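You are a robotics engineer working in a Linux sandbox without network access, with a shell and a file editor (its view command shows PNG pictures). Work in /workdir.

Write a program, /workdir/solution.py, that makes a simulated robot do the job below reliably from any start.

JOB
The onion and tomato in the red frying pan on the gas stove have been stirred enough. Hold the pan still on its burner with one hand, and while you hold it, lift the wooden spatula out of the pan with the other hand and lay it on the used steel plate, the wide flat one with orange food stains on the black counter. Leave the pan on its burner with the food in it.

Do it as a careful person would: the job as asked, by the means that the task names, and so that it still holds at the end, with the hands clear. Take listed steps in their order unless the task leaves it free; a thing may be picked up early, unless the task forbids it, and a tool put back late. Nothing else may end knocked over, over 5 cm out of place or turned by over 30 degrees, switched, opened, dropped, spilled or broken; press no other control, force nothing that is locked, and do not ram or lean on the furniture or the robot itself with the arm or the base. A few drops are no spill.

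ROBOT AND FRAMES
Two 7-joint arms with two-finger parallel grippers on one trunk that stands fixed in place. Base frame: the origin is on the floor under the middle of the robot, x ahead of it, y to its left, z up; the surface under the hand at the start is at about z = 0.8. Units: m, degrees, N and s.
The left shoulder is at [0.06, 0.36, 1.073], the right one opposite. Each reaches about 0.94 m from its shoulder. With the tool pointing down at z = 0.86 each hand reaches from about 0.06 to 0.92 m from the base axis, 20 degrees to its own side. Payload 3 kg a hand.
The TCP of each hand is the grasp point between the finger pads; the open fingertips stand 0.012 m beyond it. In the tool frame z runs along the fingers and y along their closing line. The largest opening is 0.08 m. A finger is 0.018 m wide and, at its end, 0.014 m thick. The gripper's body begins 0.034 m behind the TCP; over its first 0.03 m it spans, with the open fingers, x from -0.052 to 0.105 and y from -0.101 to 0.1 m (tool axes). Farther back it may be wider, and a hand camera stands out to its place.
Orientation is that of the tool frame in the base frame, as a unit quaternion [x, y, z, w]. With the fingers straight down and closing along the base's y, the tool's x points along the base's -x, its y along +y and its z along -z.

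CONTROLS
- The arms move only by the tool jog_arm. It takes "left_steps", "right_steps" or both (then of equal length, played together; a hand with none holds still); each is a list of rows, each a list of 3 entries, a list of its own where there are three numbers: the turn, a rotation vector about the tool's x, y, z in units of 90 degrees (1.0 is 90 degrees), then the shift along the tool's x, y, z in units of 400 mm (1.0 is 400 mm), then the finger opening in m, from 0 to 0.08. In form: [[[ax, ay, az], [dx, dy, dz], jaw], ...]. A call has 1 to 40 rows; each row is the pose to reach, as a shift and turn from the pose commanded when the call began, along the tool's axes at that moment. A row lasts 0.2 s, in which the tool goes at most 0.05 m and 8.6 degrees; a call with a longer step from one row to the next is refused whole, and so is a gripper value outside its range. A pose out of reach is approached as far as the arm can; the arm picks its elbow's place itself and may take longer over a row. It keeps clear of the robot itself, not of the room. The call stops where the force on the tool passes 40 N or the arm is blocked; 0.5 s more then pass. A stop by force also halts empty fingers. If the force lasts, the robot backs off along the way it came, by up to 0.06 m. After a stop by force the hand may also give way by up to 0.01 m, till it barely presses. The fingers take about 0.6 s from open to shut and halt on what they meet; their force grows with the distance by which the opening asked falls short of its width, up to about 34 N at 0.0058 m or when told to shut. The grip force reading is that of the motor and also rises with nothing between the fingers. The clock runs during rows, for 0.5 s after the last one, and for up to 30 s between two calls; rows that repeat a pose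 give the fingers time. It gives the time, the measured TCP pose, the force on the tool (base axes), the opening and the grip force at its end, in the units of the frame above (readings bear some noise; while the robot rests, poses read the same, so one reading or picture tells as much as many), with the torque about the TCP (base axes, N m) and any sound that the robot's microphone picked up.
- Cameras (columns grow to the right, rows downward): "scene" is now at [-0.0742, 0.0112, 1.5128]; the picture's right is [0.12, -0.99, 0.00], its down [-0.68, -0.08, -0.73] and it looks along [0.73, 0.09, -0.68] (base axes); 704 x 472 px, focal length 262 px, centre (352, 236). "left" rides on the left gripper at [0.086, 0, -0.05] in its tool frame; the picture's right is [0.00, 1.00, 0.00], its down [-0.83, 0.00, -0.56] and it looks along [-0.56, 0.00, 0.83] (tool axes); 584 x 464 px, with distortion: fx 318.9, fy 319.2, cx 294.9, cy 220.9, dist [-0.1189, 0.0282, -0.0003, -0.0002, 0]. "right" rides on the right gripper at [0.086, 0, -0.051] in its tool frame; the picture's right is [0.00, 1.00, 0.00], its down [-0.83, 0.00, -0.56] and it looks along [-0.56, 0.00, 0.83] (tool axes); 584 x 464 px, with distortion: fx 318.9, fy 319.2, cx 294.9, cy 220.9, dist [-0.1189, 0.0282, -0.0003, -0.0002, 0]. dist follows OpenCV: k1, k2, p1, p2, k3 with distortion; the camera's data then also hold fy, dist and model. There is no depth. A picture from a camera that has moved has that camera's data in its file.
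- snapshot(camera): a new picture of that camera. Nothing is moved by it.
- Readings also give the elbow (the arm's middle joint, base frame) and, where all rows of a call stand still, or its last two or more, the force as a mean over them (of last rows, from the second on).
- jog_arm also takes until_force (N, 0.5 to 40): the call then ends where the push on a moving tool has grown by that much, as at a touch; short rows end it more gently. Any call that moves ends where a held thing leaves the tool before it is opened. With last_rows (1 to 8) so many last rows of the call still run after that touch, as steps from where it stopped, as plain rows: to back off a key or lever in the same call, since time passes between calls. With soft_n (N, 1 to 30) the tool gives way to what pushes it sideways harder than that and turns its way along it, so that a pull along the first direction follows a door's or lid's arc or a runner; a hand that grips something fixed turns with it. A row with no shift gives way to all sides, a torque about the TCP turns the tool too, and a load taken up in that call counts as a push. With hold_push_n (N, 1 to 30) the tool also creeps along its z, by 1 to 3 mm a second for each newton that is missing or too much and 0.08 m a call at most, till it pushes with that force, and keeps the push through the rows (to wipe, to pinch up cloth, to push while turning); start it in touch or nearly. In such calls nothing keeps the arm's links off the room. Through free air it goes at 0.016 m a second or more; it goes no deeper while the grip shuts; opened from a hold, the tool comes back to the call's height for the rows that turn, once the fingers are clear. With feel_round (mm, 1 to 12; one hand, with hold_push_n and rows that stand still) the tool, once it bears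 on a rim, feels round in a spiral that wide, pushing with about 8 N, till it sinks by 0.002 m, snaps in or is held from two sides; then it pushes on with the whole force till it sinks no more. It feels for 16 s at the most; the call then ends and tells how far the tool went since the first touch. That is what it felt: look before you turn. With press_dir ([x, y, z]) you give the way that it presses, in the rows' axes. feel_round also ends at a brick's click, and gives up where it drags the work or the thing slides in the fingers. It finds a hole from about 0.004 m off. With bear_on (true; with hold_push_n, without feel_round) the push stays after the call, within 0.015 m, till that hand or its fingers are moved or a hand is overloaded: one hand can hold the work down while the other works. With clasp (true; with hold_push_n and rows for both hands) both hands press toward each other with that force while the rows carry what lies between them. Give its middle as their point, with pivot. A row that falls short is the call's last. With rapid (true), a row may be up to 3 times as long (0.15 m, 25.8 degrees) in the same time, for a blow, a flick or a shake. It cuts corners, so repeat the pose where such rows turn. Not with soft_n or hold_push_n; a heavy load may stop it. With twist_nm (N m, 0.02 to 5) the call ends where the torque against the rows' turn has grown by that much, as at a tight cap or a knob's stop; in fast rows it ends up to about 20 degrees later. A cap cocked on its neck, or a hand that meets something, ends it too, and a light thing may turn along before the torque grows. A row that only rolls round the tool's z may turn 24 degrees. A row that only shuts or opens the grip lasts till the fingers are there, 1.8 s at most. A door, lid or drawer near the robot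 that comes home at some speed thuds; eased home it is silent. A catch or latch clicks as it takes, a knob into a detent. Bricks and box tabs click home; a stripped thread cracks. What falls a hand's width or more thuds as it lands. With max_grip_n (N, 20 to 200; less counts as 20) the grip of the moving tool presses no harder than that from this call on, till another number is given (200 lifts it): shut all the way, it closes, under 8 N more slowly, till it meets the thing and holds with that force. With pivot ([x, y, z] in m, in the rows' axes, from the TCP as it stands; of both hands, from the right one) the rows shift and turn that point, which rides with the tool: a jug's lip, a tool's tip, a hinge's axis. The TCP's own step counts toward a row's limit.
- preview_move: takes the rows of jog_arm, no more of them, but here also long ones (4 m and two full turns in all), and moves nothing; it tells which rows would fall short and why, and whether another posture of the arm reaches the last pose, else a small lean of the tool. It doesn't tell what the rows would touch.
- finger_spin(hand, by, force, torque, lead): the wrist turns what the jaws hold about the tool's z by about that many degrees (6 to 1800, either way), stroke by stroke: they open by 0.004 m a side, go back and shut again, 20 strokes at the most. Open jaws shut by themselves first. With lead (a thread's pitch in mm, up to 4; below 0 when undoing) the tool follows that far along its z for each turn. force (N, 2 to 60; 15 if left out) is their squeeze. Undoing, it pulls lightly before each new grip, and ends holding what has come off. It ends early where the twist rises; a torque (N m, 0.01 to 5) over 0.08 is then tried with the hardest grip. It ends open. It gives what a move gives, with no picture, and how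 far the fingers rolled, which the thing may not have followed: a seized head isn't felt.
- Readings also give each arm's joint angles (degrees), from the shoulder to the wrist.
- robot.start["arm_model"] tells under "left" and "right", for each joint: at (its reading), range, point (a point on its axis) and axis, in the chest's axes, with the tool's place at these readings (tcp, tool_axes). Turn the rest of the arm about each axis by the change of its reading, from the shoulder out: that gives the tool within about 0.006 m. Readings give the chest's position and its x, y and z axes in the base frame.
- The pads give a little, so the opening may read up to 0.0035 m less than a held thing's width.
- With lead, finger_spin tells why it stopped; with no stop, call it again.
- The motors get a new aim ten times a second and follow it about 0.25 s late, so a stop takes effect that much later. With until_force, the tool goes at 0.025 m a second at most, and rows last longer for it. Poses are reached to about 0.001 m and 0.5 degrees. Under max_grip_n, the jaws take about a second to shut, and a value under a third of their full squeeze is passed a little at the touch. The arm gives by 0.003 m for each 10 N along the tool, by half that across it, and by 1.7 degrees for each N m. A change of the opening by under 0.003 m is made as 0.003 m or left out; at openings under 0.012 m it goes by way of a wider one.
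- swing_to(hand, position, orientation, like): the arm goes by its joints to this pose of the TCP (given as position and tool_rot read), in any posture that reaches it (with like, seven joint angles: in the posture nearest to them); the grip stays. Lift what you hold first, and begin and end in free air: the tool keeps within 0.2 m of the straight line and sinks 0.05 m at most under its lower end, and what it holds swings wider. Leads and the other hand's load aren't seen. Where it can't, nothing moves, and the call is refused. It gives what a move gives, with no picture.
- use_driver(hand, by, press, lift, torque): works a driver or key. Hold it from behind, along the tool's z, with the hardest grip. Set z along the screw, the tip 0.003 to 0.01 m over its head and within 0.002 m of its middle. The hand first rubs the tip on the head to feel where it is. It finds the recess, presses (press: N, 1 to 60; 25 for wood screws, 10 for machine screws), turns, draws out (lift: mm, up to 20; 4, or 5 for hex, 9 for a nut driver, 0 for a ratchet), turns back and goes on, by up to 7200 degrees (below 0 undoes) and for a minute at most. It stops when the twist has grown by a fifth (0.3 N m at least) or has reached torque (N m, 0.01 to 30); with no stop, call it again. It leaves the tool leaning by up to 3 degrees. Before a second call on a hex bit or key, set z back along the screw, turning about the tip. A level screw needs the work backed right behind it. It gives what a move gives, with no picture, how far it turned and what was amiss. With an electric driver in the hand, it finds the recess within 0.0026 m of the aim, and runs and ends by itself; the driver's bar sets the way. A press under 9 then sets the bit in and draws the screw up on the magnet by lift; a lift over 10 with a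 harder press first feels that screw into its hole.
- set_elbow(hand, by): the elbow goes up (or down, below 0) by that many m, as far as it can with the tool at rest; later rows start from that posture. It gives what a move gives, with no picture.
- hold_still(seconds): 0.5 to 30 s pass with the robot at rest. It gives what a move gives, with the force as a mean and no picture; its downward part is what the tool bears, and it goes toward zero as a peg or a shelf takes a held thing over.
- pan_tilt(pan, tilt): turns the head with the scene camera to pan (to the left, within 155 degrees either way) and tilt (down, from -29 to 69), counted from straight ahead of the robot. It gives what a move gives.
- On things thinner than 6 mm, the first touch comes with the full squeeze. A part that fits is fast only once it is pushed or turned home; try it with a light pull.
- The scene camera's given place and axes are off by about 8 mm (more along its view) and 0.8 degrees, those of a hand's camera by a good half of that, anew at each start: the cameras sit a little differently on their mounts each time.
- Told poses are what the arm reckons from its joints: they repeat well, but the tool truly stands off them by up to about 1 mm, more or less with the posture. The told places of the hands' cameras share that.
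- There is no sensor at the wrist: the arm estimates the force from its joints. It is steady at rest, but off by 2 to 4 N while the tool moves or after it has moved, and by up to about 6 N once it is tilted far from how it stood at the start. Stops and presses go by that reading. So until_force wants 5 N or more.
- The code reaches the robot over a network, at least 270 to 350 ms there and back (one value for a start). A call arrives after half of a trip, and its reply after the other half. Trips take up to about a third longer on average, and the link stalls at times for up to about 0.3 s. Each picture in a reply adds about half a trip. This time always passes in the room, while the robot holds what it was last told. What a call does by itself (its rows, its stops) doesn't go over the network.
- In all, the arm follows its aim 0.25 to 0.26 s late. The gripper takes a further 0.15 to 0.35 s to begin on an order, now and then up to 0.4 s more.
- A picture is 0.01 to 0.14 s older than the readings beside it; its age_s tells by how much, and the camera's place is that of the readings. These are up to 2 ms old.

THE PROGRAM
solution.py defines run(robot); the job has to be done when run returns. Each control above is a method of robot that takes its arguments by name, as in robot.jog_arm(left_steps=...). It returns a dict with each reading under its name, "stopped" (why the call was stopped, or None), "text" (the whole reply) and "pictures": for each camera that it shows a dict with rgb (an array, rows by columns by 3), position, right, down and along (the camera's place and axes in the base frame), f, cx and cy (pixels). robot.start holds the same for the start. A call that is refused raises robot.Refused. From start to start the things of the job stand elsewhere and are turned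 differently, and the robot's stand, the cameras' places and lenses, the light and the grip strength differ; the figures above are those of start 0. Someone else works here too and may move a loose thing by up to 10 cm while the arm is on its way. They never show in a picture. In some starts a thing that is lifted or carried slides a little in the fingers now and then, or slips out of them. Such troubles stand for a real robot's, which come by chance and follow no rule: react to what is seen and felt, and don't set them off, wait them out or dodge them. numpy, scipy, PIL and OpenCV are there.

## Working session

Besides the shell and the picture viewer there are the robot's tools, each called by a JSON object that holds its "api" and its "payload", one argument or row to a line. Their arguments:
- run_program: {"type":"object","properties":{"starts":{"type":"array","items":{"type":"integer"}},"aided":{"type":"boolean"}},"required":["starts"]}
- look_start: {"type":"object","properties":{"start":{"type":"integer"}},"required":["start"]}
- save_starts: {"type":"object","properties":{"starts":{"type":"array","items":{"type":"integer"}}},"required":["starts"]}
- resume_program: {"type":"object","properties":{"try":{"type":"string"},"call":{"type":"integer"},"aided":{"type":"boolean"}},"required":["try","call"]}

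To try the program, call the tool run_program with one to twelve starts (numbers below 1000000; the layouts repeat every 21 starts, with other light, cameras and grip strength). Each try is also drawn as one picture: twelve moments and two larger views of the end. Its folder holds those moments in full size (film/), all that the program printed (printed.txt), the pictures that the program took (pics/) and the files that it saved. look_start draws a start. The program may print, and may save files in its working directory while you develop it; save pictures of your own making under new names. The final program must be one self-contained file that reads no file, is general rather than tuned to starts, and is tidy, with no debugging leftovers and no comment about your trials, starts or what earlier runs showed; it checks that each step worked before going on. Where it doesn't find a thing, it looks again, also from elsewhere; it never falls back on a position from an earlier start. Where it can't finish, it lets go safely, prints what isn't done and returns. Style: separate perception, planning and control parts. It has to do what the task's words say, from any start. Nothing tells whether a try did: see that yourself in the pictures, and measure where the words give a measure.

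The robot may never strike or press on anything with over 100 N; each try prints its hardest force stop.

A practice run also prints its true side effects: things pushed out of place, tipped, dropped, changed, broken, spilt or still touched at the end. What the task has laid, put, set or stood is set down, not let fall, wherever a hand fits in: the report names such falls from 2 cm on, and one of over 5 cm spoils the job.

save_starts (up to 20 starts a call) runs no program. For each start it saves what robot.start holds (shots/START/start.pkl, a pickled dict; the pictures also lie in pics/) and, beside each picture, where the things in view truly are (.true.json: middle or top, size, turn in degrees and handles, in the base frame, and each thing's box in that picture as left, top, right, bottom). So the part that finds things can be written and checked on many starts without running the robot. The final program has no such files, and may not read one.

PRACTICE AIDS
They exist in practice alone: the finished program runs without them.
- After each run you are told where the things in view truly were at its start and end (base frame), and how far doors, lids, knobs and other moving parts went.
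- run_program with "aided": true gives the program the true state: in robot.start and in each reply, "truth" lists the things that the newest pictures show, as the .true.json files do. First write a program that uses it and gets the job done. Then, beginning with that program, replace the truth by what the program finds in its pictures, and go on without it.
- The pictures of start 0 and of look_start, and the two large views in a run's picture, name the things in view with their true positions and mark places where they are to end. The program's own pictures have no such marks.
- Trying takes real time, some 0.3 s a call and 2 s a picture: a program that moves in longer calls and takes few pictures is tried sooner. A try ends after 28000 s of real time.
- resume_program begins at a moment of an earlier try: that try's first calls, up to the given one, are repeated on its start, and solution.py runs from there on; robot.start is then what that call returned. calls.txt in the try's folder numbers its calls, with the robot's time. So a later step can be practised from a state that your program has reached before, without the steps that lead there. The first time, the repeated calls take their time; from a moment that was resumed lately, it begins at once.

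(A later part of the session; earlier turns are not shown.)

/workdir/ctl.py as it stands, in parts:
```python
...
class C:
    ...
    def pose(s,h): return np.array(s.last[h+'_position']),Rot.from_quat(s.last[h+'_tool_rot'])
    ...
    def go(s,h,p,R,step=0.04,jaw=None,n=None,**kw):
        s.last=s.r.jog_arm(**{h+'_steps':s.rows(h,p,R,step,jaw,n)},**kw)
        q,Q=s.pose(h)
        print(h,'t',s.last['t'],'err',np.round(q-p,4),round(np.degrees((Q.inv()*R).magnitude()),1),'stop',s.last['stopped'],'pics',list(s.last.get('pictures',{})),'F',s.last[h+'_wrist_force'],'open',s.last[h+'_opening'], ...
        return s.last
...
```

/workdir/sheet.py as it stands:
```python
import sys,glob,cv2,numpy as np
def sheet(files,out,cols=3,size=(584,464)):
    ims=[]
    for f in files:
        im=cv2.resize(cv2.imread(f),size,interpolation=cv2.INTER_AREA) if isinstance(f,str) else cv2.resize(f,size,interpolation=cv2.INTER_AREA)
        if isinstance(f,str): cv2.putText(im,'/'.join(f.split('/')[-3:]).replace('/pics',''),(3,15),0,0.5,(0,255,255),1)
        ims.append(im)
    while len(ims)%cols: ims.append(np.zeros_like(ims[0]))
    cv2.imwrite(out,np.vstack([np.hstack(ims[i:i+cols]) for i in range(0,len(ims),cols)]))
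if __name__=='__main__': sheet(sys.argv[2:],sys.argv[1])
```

{"api": "run_program", "payload": {
  "starts": [0],
  "aided": true
}}

```text
start 0: the program ran to its end; ended at 52 s after 44 calls; force stops 0; side effects: none; picture: runs/004_start0/film.png
truly, at the start (base frame, m): red frying pan middle [0.799, 0.096, 0.978], turned 155.0 degrees; wooden spatula middle [0.774, 0.039, 0.995], turned 39.0 degrees; used steel plate middle [0.547, -0.168, 0.811], turned -33.0 degrees; left burner knob middle [0.707, 0.05, 0.868], turned to 0.0 degrees (shut 0.0, open 180.0); steel pot lid middle [0.874, -0.307, 1.074], turned -90.0 degrees; right burner knob middle [0.707, -0.294, 0.868], turned to 0.0 degrees (shut 0.0, open 180.0); pan support middle [0.876, 0.054, 0.932], turned -90.0 degrees; black cooking pot middle [0.874, -0.307, 1.002], turned -20.0 degrees; small steel bowl middle [0.771, -0.066, 0.933], turned -90.0 degrees; chilli middle [0.78, 0.4, 0.816], turned -20.0 degrees
truly, at the end (base frame, m): red frying pan middle [0.798, 0.096, 0.978], turned 155.0 degrees; wooden spatula middle [0.532, -0.205, 0.819], turned 70.0 degrees; used steel plate middle [0.547, -0.168, 0.811], turned -33.0 degrees; right burner knob middle [0.707, -0.294, 0.868], turned to 0.0 degrees (shut 0.0, open 180.0); sponge middle [0.61, -0.5, 0.816]; left burner knob middle [0.707, 0.05, 0.868], turned to 0.0 degrees (shut 0.0, open 180.0); serving spoon middle [0.43, -0.55, 0.811], turned -90.0 degrees; small steel bowl middle [0.771, -0.066, 0.933], turned -90.0 degrees; pan support middle [0.876, 0.054, 0.932], turned -90.0 degrees; black cooking pot middle [0.874, -0.307, 1.002], turned -20.0 degrees; brass burner cap middle [0.876, -0.29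, 0.933], turned -90.0 degrees; pan support middle [0.876, -0.29, 0.932], turned -90.0 degrees; steel pot lid middle [0.874, -0.307, 1.074], turned -90.0 degrees; chilli middle [0.78, 0.4, 0.816], turned -20.0 degrees; green plastic basin middle [0.785, -0.575, 0.856], turned -90.0 degrees; chilli middle [0.795, 0.435, 0.816], turned -14.0 degrees
truly, parts that move: left burner knob turns from 0 (shut) to 180 (open) degrees: 0 at the start, 0 to 0 on the way, 0 at the end; right burner knob turns from 0 (shut) to 180 (open) degrees: 0 at the start, 0 to 0 on the way, 0 at the end
  0.0002  0.0003] 0.2 stop None pics [] F [0.5, 1.0, 1.3] open 0.0196 34.6 [2.8, -19.8, 4.6, 133.7, 1.8, 66.1, -63.8]
  snap right [('ing pan', [0.798, 0.096, 0.978], 155.0, 0), ('spatula', [0.531, -0.21, 1.074], 70.0, 20), ('l plate', [0.547, -0.168, 0.811], -33.0, 0)]
right t 35.6 err [ 0.0012  0.0005 -0.0005] 0.5 stop None pics [] F [1.2, 1.6, 0.2] open 0.0196 34.3 [7.6, -8.5, -1.9, 150.3, 22.2, 33.5, -82.2]
  snap right [('ing pan', [0.798, 0.096, 0.978], 155.0, 0), ('spatula', [0.535, -0.205, 0.937], 70.0, 6), ('l plate', [0.547, -0.168, 0.811], -33.0, 0)]
  snap scene [('ing pan', [0.798, 0.096, 0.978], 155.0, 0), ('spatula', [0.535, -0.205, 0.937], 70.0, 6), ('l plate', [0.547, -0.168, 0.811], -33.0, 0)]
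right t 38.5 err [-0.     -0.0001  0.0004] 0.4 stop None pics [] F [-1.3, 0.6, 0.3] open 0.0196 34.1 [9.3, 5.6, -0.9, 150.1, 35.2, 21.3, -94.2]
  snap right [('ing pan', [0.798, 0.096, 0.978], 155.0, 0), ('spatula', [0.533, -0.205, 0.847], 70.0, 7), ('l plate', [0.547, -0.168, 0.811], -33.0, 0)]
right t 41.0 err [-0.0002 -0.0001  0.0001] 0.5 stop None pics [] F [-0.2, -0.4, 1.8] open 0.0196 33.5 [8.0, 10.3, 1.4, 149.0, 42.6, 18.2, -101.5]
  snap right [('ing pan', [0.798, 0.096, 0.978], 155.0, 0), ('spatula', [0.532, -0.205, 0.822], 70.0, 6), ('l plate', [0.547, -0.168, 0.811], -33.0, 0)]
right t 43.1 err [-0.0003 -0.      0.    ] 0.4 stop None pics [] F [-0.4, -0.3, 1.5] open 0.0506 0.0 [8.1, 10.3, 1.4, 149.0, 42.8, 18.0, -101.1]
  snap right [('ing pan', [0.798, 0.096, 0.978], 155.0, 0), ('spatula', [0.532, -0.205, 0.819], 70.0, 5), ('l plate', [0.547, -0.168, 0.811], -33.0, 0)]
right t 45.5 err [ 0.0006  0.0006 -0.0001] 0.5 stop None pics [] F [0.1, 0.0, 0.7] open 0.0506 0.1 [11.9, -7.1, -4.0, 146.0, -0.9, 41.6, -61.2]
  snap right [('ing pan', [0.798, 0.096, 0.978], 155.0, 0), ('spatula', [0.532, -0.205, 0.819], 70.0, 5), ('l plate', [0.547, -0.168, 0.811], -33.0, 0)]
left t 48.2 err [-0.0001  0.0001  0.    ] 0.2 stop None pics [] F [1.9, 0.1, 0.6] open 0.0801 0.1 [9.0, 7.5, 9.9, 132.5, 10.7, 10.5, -16.6]
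left t 50.4 err [ 0.0004 -0.0002 -0.0006] 0.1 stop None pics [] F [1.3, -0.5, 1.8] open 0.0801 0.1 [8.1, -12.0, 9.3, 138.0, 13.4, 24.6, -18.2]
  snap left [('ing pan', [0.798, 0.096, 0.978], 155.0, 0), ('spatula', [0.532, -0.205, 0.819], 70.0, 5), ('l plate', [0.547, -0.168, 0.811], -33.0, 0)]
  snap scene [('ing pan', [0.798, 0.096, 0.978], 155.0, 0), ('spatula', [0.532, -0.205, 0.819], 70.0, 5), ('l plate', [0.547, -0.168, 0.811], -33.0, 0)]
```

```bash
cd /workdir; grep -E '^(left|right) t|snap' runs/004_start0/printed.txt | head -28 | cut -c1-200; python3 sheet.py view/a.png $(ls runs/004_start0/pics/*.png | grep -v 000_ | head -12);  python3 sheet.py view/b.png $(ls runs/004_start0/pics/*.png | grep -v 000_ | tail -n +13)
```

```text
left t 1.5 err [ 0.0001 -0.     -0.0003] 0.3 stop None pics [] F [-0.6, 0.9, 0.5] open 0.0801 0.0 [10.8, 16.2, 9.4, 78.5, -2.7, 85.9, -4.8]
  snap left [('ing pan', [0.799, 0.096, 0.978], 155.0, 0), ('spatula', [0.774, 0.039, 0.995], 39.0, 19), ('l plate', [0.547, -0.168, 0.811], -33.0, 0)]
left t 3.5 err [ 0.0006 -0.      0.0009] 0.4 stop None pics [] F [-1.6, -0.2, 1.8] open 0.0801 0.0 [6.8, 21.6, 7.3, 82.2, -2.5, 76.1, -11.1]
  snap left [('ing pan', [0.799, 0.096, 0.978], 155.0, 0), ('spatula', [0.774, 0.039, 0.995], 39.0, 19), ('l plate', [0.547, -0.168, 0.811], -33.0, 0)]
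left t 5.4 err [ 0.     -0.0009 -0.0002] 0.2 stop None pics [] F [0.0, 0.8, 0.7] open 0.0801 0.0 [9.6, 11.0, 9.5, 101.7, -1.6, 62.4, -5.6]
  snap left [('ing pan', [0.799, 0.096, 0.978], 155.0, 0), ('spatula', [0.774, 0.039, 0.995], 39.0, 19), ('l plate', [0.547, -0.168, 0.811], -33.0, 0)]
left t 7.5 err [-0.0003  0.0004  0.0006] 0.5 stop None pics [] F [0.8, -0.4, 0.3] open 0.0801 0.0 [8.5, -1.0, 9.9, 135.4, 12.3, 16.1, -17.0]
  snap left [('ing pan', [0.799, 0.096, 0.978], 155.0, 0), ('spatula', [0.774, 0.039, 0.995], 39.0, 19), ('l plate', [0.547, -0.168, 0.811], -33.0, 0)]
left t 9.6 err [ 0.0007 -0.     -0.0004] 0.2 stop None pics [] F [-0.1, 0.5, 1.3] open 0.0801 0.1 [9.0, 7.7, 9.9, 132.2, 10.6, 10.7, -16.6]
  snap left [('ing pan', [0.799, 0.096, 0.978], 155.0, 0), ('spatula', [0.774, 0.039, 0.995], 39.0, 19), ('l plate', [0.547, -0.168, 0.811], -33.0, 0)]
left t 12.6 err [-0.0003 -0.     -0.001 ] 0.1 stop None pics [] F [3.1, -0.7, 1.1] open 0.0297 34.3 [9.1, 7.6, 9.8, 132.3, 10.5, 10.5, -16.3]
  snap left [('ing pan', [0.799, 0.096, 0.978], 155.0, 0), ('spatula', [0.774, 0.039, 0.994], 39.0, 19), ('l plate', [0.547, -0.168, 0.811], -33.0, 0)]
right t 16.1 err [-0.0189 -0.0154  0.0046] 2.2 stop None pics [] F [0.4, -1.2, 0.9] open 0.0801 0.1 [18.3, 49.7, 11.1, 28.4, -8.6, 102.2, -3.1]
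  snap right [('ing pan', [0.798, 0.096, 0.978], 155.0, 0), ('spatula', [0.773, 0.039, 0.994], 39.0, 19), ('l plate', [0.547, -0.168, 0.811], -33.0, 0)]
right t 18.2 err [ 0.0002 -0.0009  0.0006] 0.1 stop None pics [] F [2.0, 0.0, 1.9] open 0.0801 0.0 [18.5, 35.0, 14.9, 61.2, -8.5, 84.8, -7.4]
  snap right [('ing pan', [0.798, 0.096, 0.978], 155.0, 0), ('spatula', [0.773, 0.039, 0.994], 39.0, 19), ('l plate', [0.547, -0.168, 0.811], -33.0, 0)]
right t 19.9 err [ 0.0002  0.0001 -0.0002] 0.1 stop None pics [] F [0.4, -0.1, 0.5] open 0.0801 0.0 [17.8, 34.2, 14.8, 70.8, -8.6, 76.1, -6.8]
  snap right [('ing pan', [0.798, 0.096, 0.978], 155.0, 0), ('spatula', [0.773, 0.039, 0.994], 39.0, 19), ('l plate', [0.547, -0.168, 0.811], -33.0, 0)]
right t 21.8 err [-0.0003 -0.      0.    ] 0.1 stop None pics [] F [-0.5, -0.7, 1.5] open 0.0801 0.1 [17.5, 35.0, 14.5, 75.6, -8.9, 70.5, -6.5]
  snap right [('ing pan', [0.798, 0.096, 0.978], 155.0, 0), ('spatula', [0.773, 0.039, 0.994], 39.0, 19), ('l plate', [0.547, -0.168, 0.811], -33.0, 0)]
right t 24.7 err [-0.0004  0.0001 -0.0001] 0.1 stop None pics [] F [0.0, -0.8, 1.9] open 0.0198 34.0 [17.5, 35.0, 14.5, 75.6, -8.8, 70.5, -6.5]
  snap right [('ing pan', [0.798, 0.096, 0.978], 155.0, 0), ('spatula', [0.773, 0.04, 0.995], 39.0, 18), ('l plate', [0.547, -0.168, 0.811], -33.0, 0)]
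right t 27.1 err [ 0.0005  0.0003 -0.0006] 0.1 stop None pics [] F [0.2, 0.3, -0.6] open 0.0196 34.3 [16.3, 30.0, 14.9, 79.7, -7.9, 71.4, -7.1]
  snap right [('ing pan', [0.798, 0.096, 0.978], 155.0, 0), ('spatula', [0.758, 0.027, 1.02], 39.0, 19), ('l plate', [0.547, -0.168, 0.811], -33.0, 0)]
right t 29.2 err [-0.0002 -0.0008  0.0005] 0.4 stop None pics [] F [-0.3, -0.1, -2.1] open 0.0196 33.6 [14.6, 22.2, 15.5, 81.4, -5.6, 77.1, -8.7]
  snap right [('ing pan', [0.798, 0.096, 0.978], 155.0, 0), ('spatula', [0.734, 0.007, 1.091], 39.0, 18), ('l plate', [0.547, -0.168, 0.811], -33.0, 0)]
  snap scene [('ing pan', [0.798, 0.096, 0.978], 155.0, 0), ('spatula', [0.734, 0.007, 1.091], 39.0, 18), ('l plate', [0.547, -0.168, 0.811], -33.0, 0)]
right t 33.1 err [-0.0004  0.0002  0.0003] 0.2 stop None pics [] F [0.5, 1.0, 1.3] open 0.0196 34.6 [2.8, -19.8, 4.6, 133.7, 1.8, 66.1, -63.8]
```

View /workdir/view/a.png

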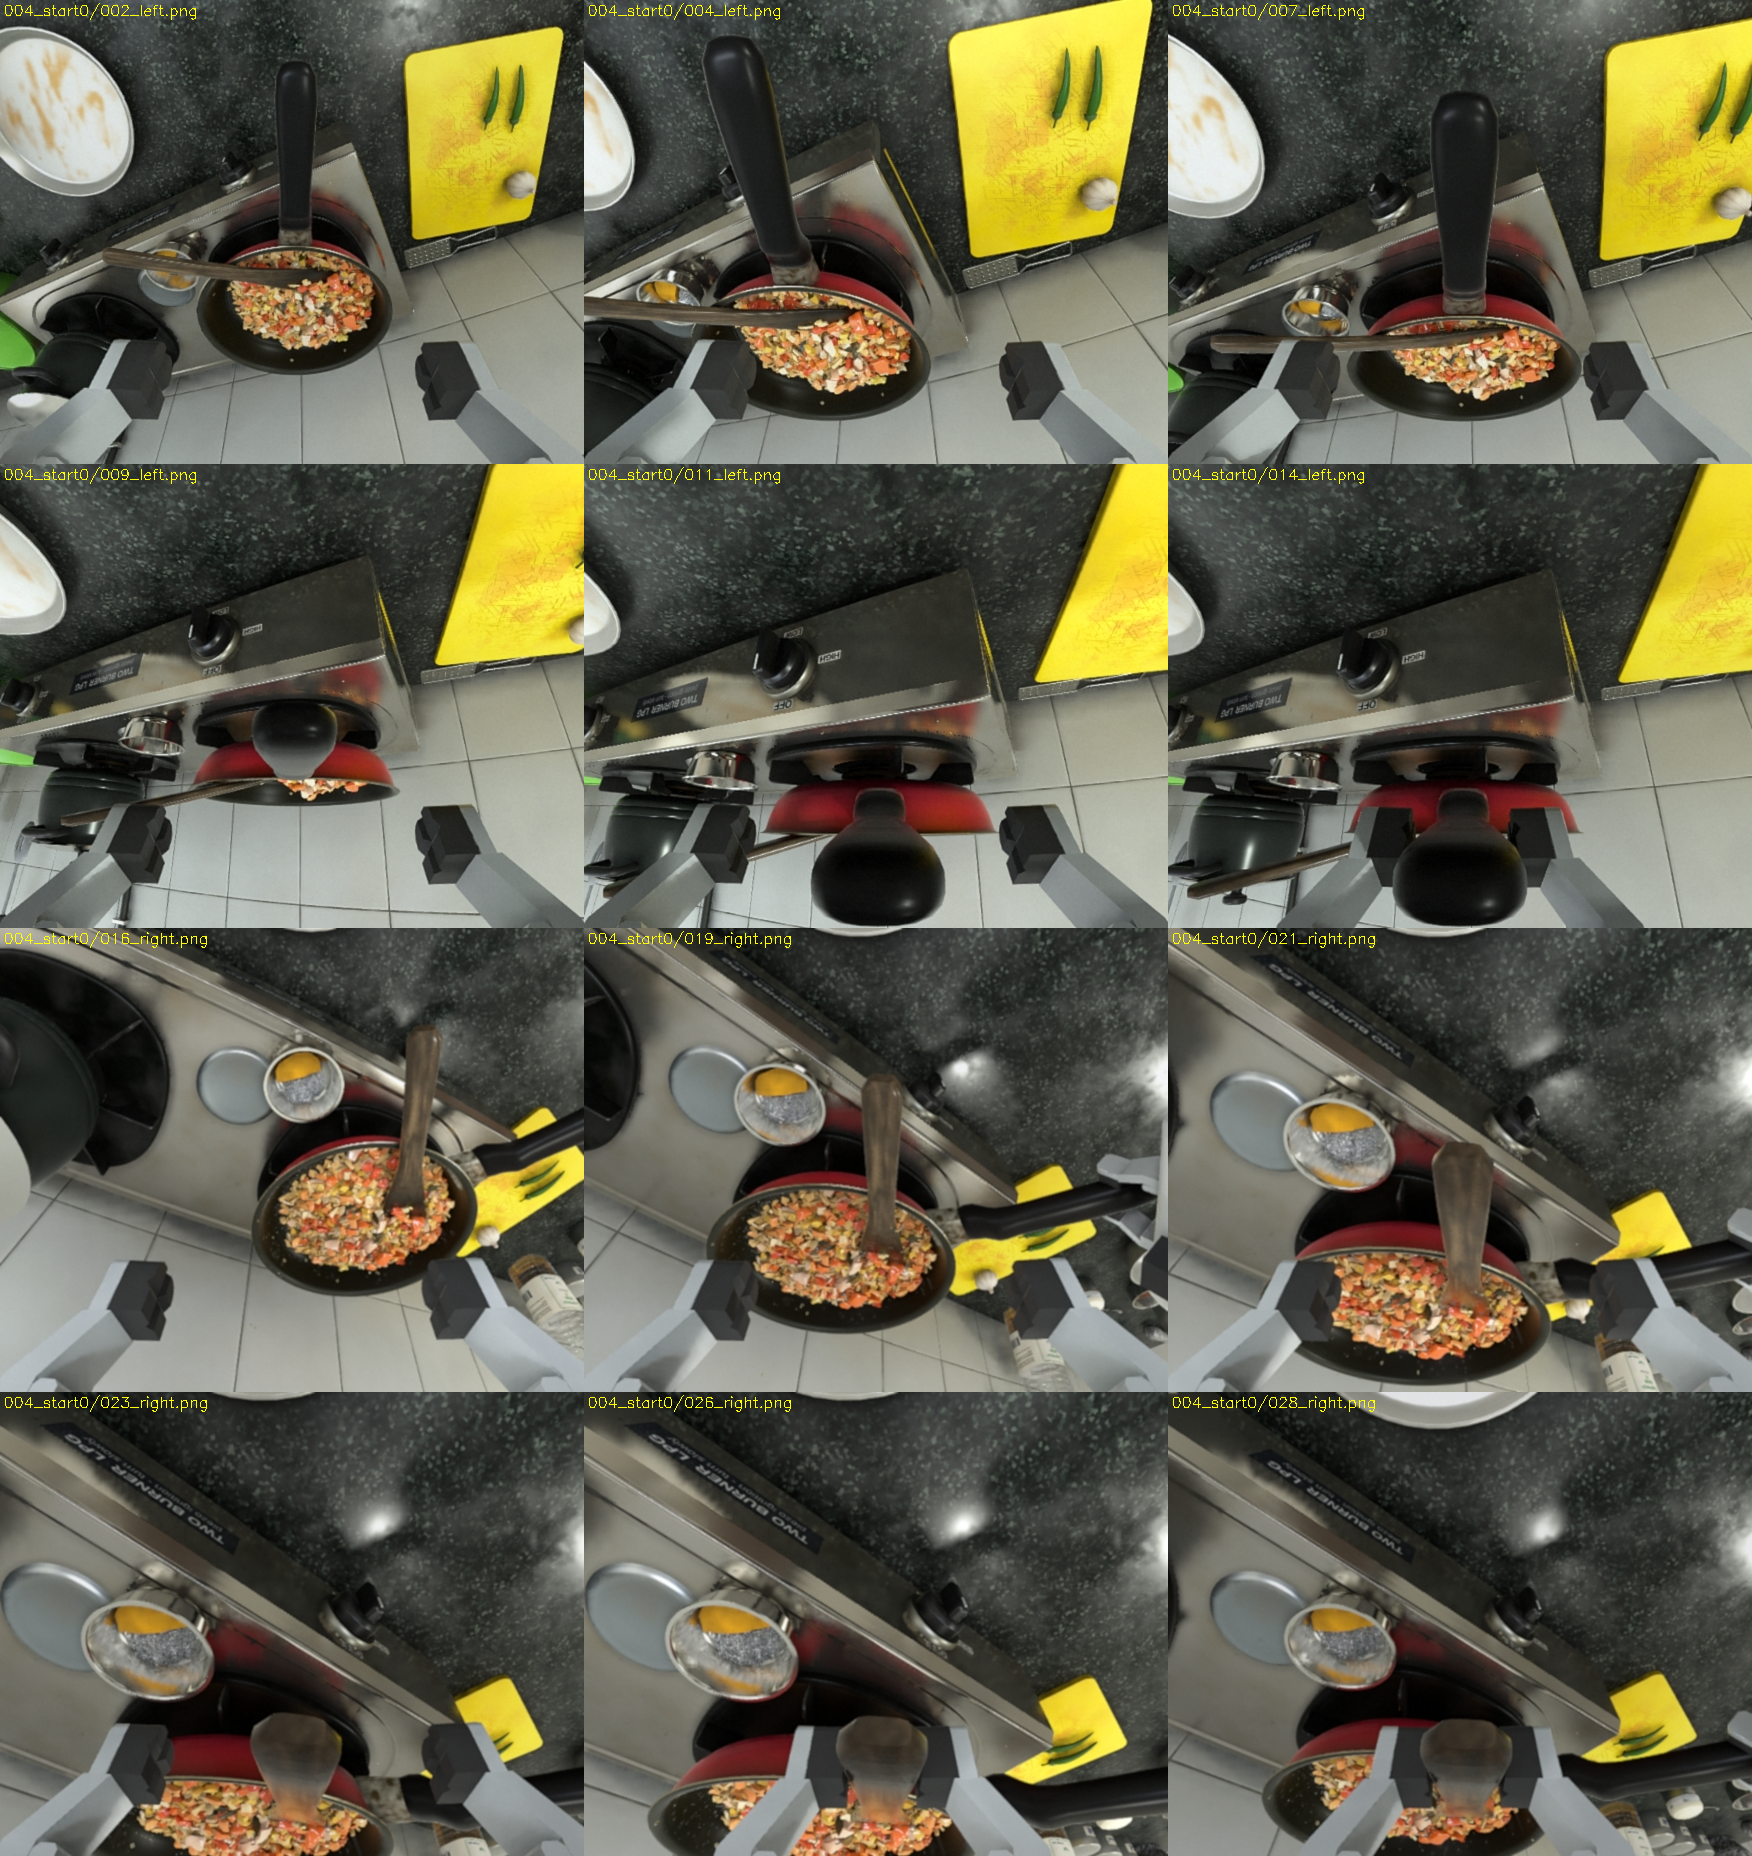

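View /workdir/view/b.png

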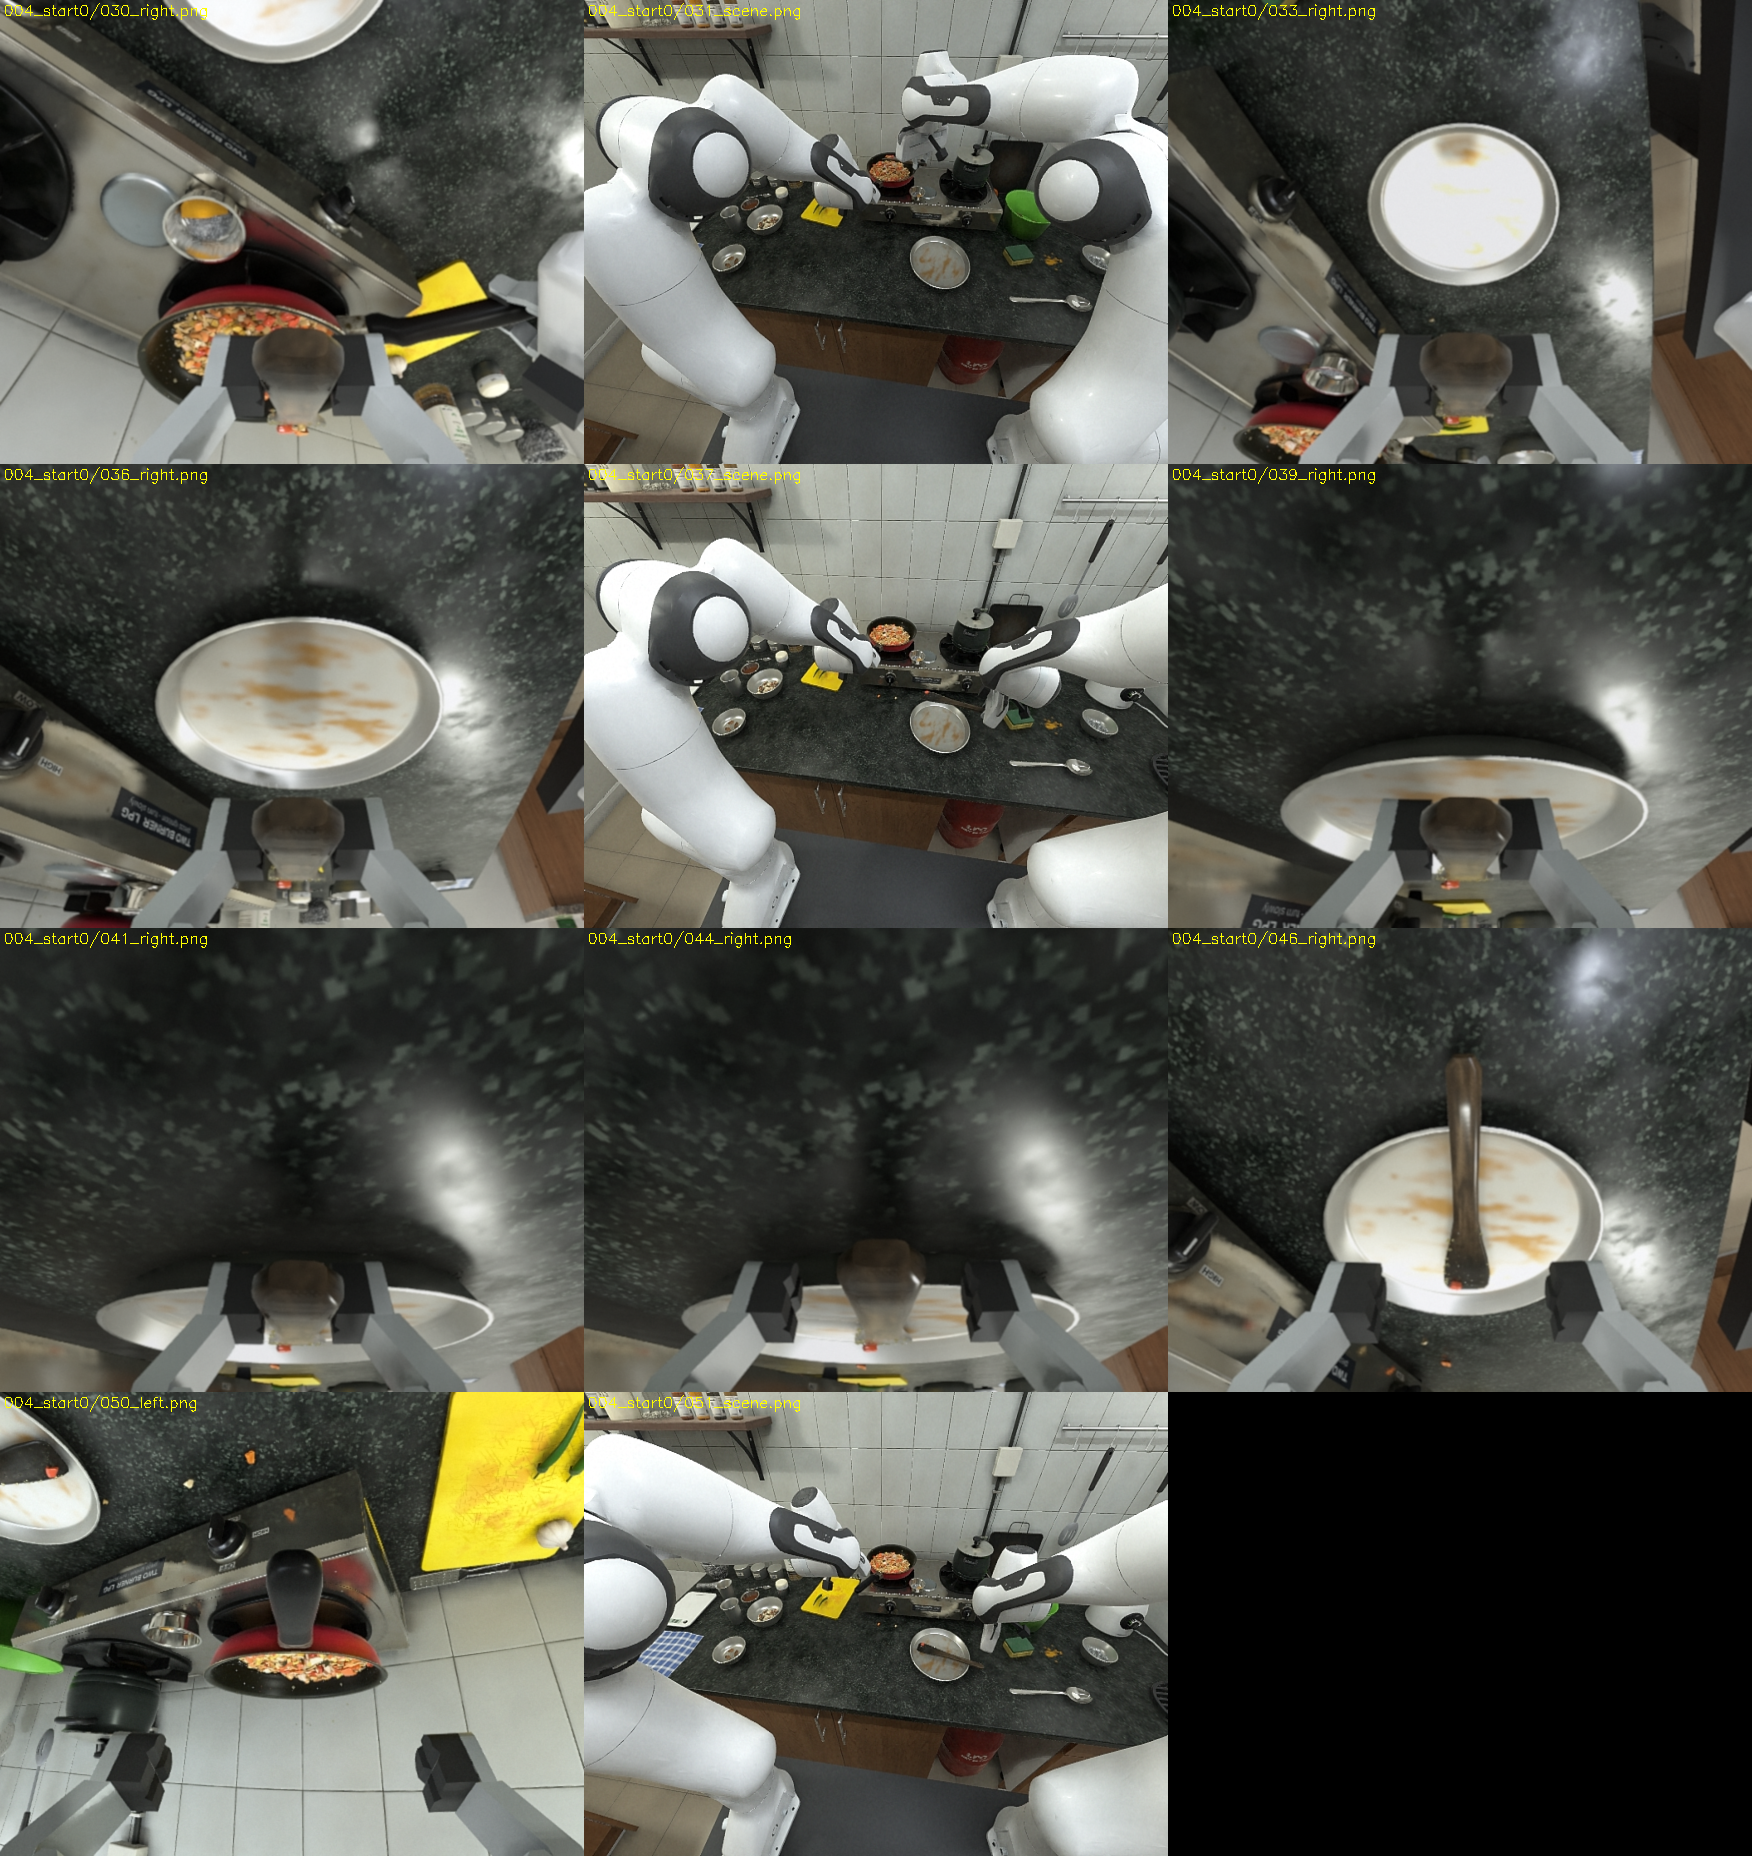

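```bash
cd /workdir; sed -n 19,25p runs/004_start0/calls.txt; cat > exp1.py <<'E'
def hd(a): return np.array([np.cos(np.radians(a)),np.sin(np.radians(a)),0])
Z=np.array([0,0,1.])
def run(robot):
    c=C(robot); c.jaw={'left':0,'right':0}
    def snap(cam):
        r=c.snap(cam)
        s={t['name']:t for t in r['truth']}
        print('  snap',cam,[(n[-7:],s[n]['centre'],s[n]['yaw'],s[n]['tilt']) for n in ['red frying pan','wooden spatula'] if n in s])
    g,R=c.pose('right'); y=39
    ax=hd(y)*np.cos(np.radians(19))-Z*np.sin(np.radians(19))
    tip=g+0.23*ax; tl=R.inv().apply(tip-g)
    def at(dt,pitch,roll):
        Q=Rot.from_rotvec(hd(y+90)*pitch,degrees=True)*Rot.from_rotvec(ax*roll,degrees=True)*R
        return tip+dt-Q.apply(tl),Q
    c.go('right',*at(-0.02*hd(y)+0.012*Z,8,0),n=8); snap('right')
    c.go('right',*at(-0.03*hd(y)+0.035*Z-0.015*hd(y+90),8,25),n=8); snap('right')
    c.go('right',*at(-0.03*hd(y)+0.04*Z-0.02*hd(y+90),8,40),n=5); snap('right')
    c.go('right',*at(-0.03*hd(y)+0.045*Z-0.02*hd(y+90),8,55),n=5); snap('right'); snap('scene')
    c.go('right',*at(-0.03*hd(y)+0.045*Z-0.02*hd(y+90),8,65),n=5); snap('right')
    c.go('right',*at(-0.04*hd(y)+0.08*Z-0.02*hd(y+90),0,0),n=12); snap('right'); snap('scene'); snap('left')
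E
cat ctl.py exp1.py > solution.py
```

```text
19 21.8 s jog_arm
20 22.1 s snapshot
21 24.7 s jog_arm
22 25.1 s snapshot
23 27.1 s jog_arm
24 27.4 s snapshot
25 29.2 s jog_arm
```

{"api": "resume_program", "payload": {
  "try": "004_start0",
  "call": 21,
  "aided": true
}}

```text
start 0: the program ran to its end; ended at 43 s after 15 calls; force stops 0; side effects: pan is still touched; spatula is still touched; picture: runs/005_start0/film.png
truly, at the start (base frame, m): red frying pan middle [0.799, 0.096, 0.978], turned 155.0 degrees; wooden spatula middle [0.774, 0.039, 0.995], turned 39.0 degrees; used steel plate middle [0.547, -0.168, 0.811], turned -33.0 degrees; left burner knob middle [0.707, 0.05, 0.868], turned to 0.0 degrees (shut 0.0, open 180.0); steel pot lid middle [0.874, -0.307, 1.074], turned -90.0 degrees; right burner knob middle [0.707, -0.294, 0.868], turned to 0.0 degrees (shut 0.0, open 180.0); pan support middle [0.876, 0.054, 0.932], turned -90.0 degrees; black cooking pot middle [0.874, -0.307, 1.002], turned -20.0 degrees; small steel bowl middle [0.771, -0.066, 0.933], turned -90.0 degrees; chilli middle [0.78, 0.4, 0.816], turned -20.0 degrees
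truly, at the end (base frame, m): red frying pan middle [0.798, 0.096, 0.978], turned 155.0 degrees; wooden spatula middle [0.754, -0.002, 1.071], turned 39.0 degrees; used steel plate middle [0.547, -0.168, 0.811], turned -33.0 degrees; left burner knob middle [0.707, 0.05, 0.868], turned to 0.0 degrees (shut 0.0, open 180.0); small steel bowl middle [0.771, -0.066, 0.933], turned -90.0 degrees; brass burner cap middle [0.876, 0.054, 0.933], turned -90.0 degrees; pan support middle [0.876, 0.054, 0.932], turned -90.0 degrees; steel pot lid middle [0.874, -0.307, 1.074], turned -90.0 degrees; black cooking pot middle [0.874, -0.307, 1.002], turned -20.0 degrees; right burner knob middle [0.707, -0.294, 0.868], turned to 0.0 degrees (shut 0.0, open 180.0); brass burner cap middle [0.876, -0.29, 0.933], turned -90.0 degrees; yellow chopping board middle [0.85, 0.374, 0.804], turned -102.0 degrees; pan support middle [0.876, -0.29, 0.932], turned -90.0 degrees; garlic bulb middle [0.93, 0.425, 0.83], turned -90.0 degrees; ginger grater middle [1.022, 0.304, 0.802], turned -93.0 degrees
truly, parts that move: left burner knob turns from 0 (shut) to 180 (open) degrees: 0 at the start, 0 to 0 on the way, 0 at the end; right burner knob turns from 0 (shut) to 180 (open) degrees: 0 at the start, 0 to 0 on the way, 0 at the end
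right t 27.2 err [-0.0001 -0.     -0.0002] 0.2 stop None pics [] F [0.5, -0.3, -0.6] open 0.0196 34.1 [20.2, 40.4, 13.7, 59.1, -9.8, 89.6, -6.8]
  snap right [('ing pan', [0.798, 0.096, 0.978], 155.0, 0), ('spatula', [0.763, 0.031, 1.021], 39.0, 27)]
right t 30.1 err [0.0002 0.0001 0.0011] 0.5 stop None pics [] F [0.6, -1.7, 0.6] open 0.0196 34.6 [10.4, 43.8, 18.8, 52.3, 8.8, 96.8, -3.9]
  snap right [('ing pan', [0.798, 0.096, 0.978], 155.0, 0), ('spatula', [0.764, 0.014, 1.046], 39.0, 37)]
right t 32.4 err [ 0.0007 -0.0003 -0.0006] 0.5 stop None pics [] F [-1.5, -0.6, 0.0] open 0.0196 33.9 [5.0, 46.2, 21.8, 51.8, 19.6, 97.8, 0.5]
  snap right [('ing pan', [0.798, 0.096, 0.978], 155.0, 0), ('spatula', [0.766, 0.01, 1.046], 39.0, 49)]
right t 34.7 err [-0.0008  0.0001 -0.    ] 0.2 stop None pics [] F [-1.8, -0.1, -1.2] open 0.0196 33.9 [-0.8, 45.3, 25.2, 58.1, 30.8, 95.0, 2.3]
  snap right [('ing pan', [0.798, 0.096, 0.978], 155.0, 0), ('spatula', [0.764, 0.012, 1.053], 40.0, 61)]
  snap scene [('ing pan', [0.798, 0.096, 0.978], 155.0, 0), ('spatula', [0.764, 0.012, 1.053], 40.0, 61)]
right t 37.6 err [-0.0001  0.     -0.0005] 0.1 stop None pics [] F [-1.2, 0.4, 0.2] open 0.0196 33.9 [-4.4, 44.9, 27.3, 63.2, 38.5, 92.4, 3.1]
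  snap right [('ing pan', [0.798, 0.096, 0.978], 155.0, 0), ('spatula', [0.765, 0.012, 1.053], 40.0, 70)]
right t 41.4 err [ 0.0007 -0.0004  0.0006] 0.2 stop None pics [] F [0.7, -0.6, 0.7] open 0.0196 33.6 [12.9, 25.8, 16.7, 78.4, -7.3, 76.9, -9.6]
  snap right [('ing pan', [0.798, 0.096, 0.978], 155.0, 0), ('spatula', [0.754, -0.002, 1.071], 39.0, 20)]
  snap scene [('ing pan', [0.798, 0.096, 0.978], 155.0, 0), ('spatula', [0.754, -0.002, 1.071], 39.0, 20)]
  snap left [('ing pan', [0.798, 0.096, 0.978], 155.0, 0), ('spatula', [0.754, -0.002, 1.071], 39.0, 20)]
```

```bash
cd /workdir; ls runs/005_start0/pics/*.png; python3 sheet.py view/a.png $(ls runs/005_start0/pics/*.png | tail -9)
```

```text
runs/005_start0/pics/028_right.png
runs/005_start0/pics/031_right.png
runs/005_start0/pics/033_right.png
runs/005_start0/pics/035_right.png
runs/005_start0/pics/036_scene.png
runs/005_start0/pics/038_right.png
runs/005_start0/pics/041_right.png
runs/005_start0/pics/042_scene.png
runs/005_start0/pics/043_left.png
```

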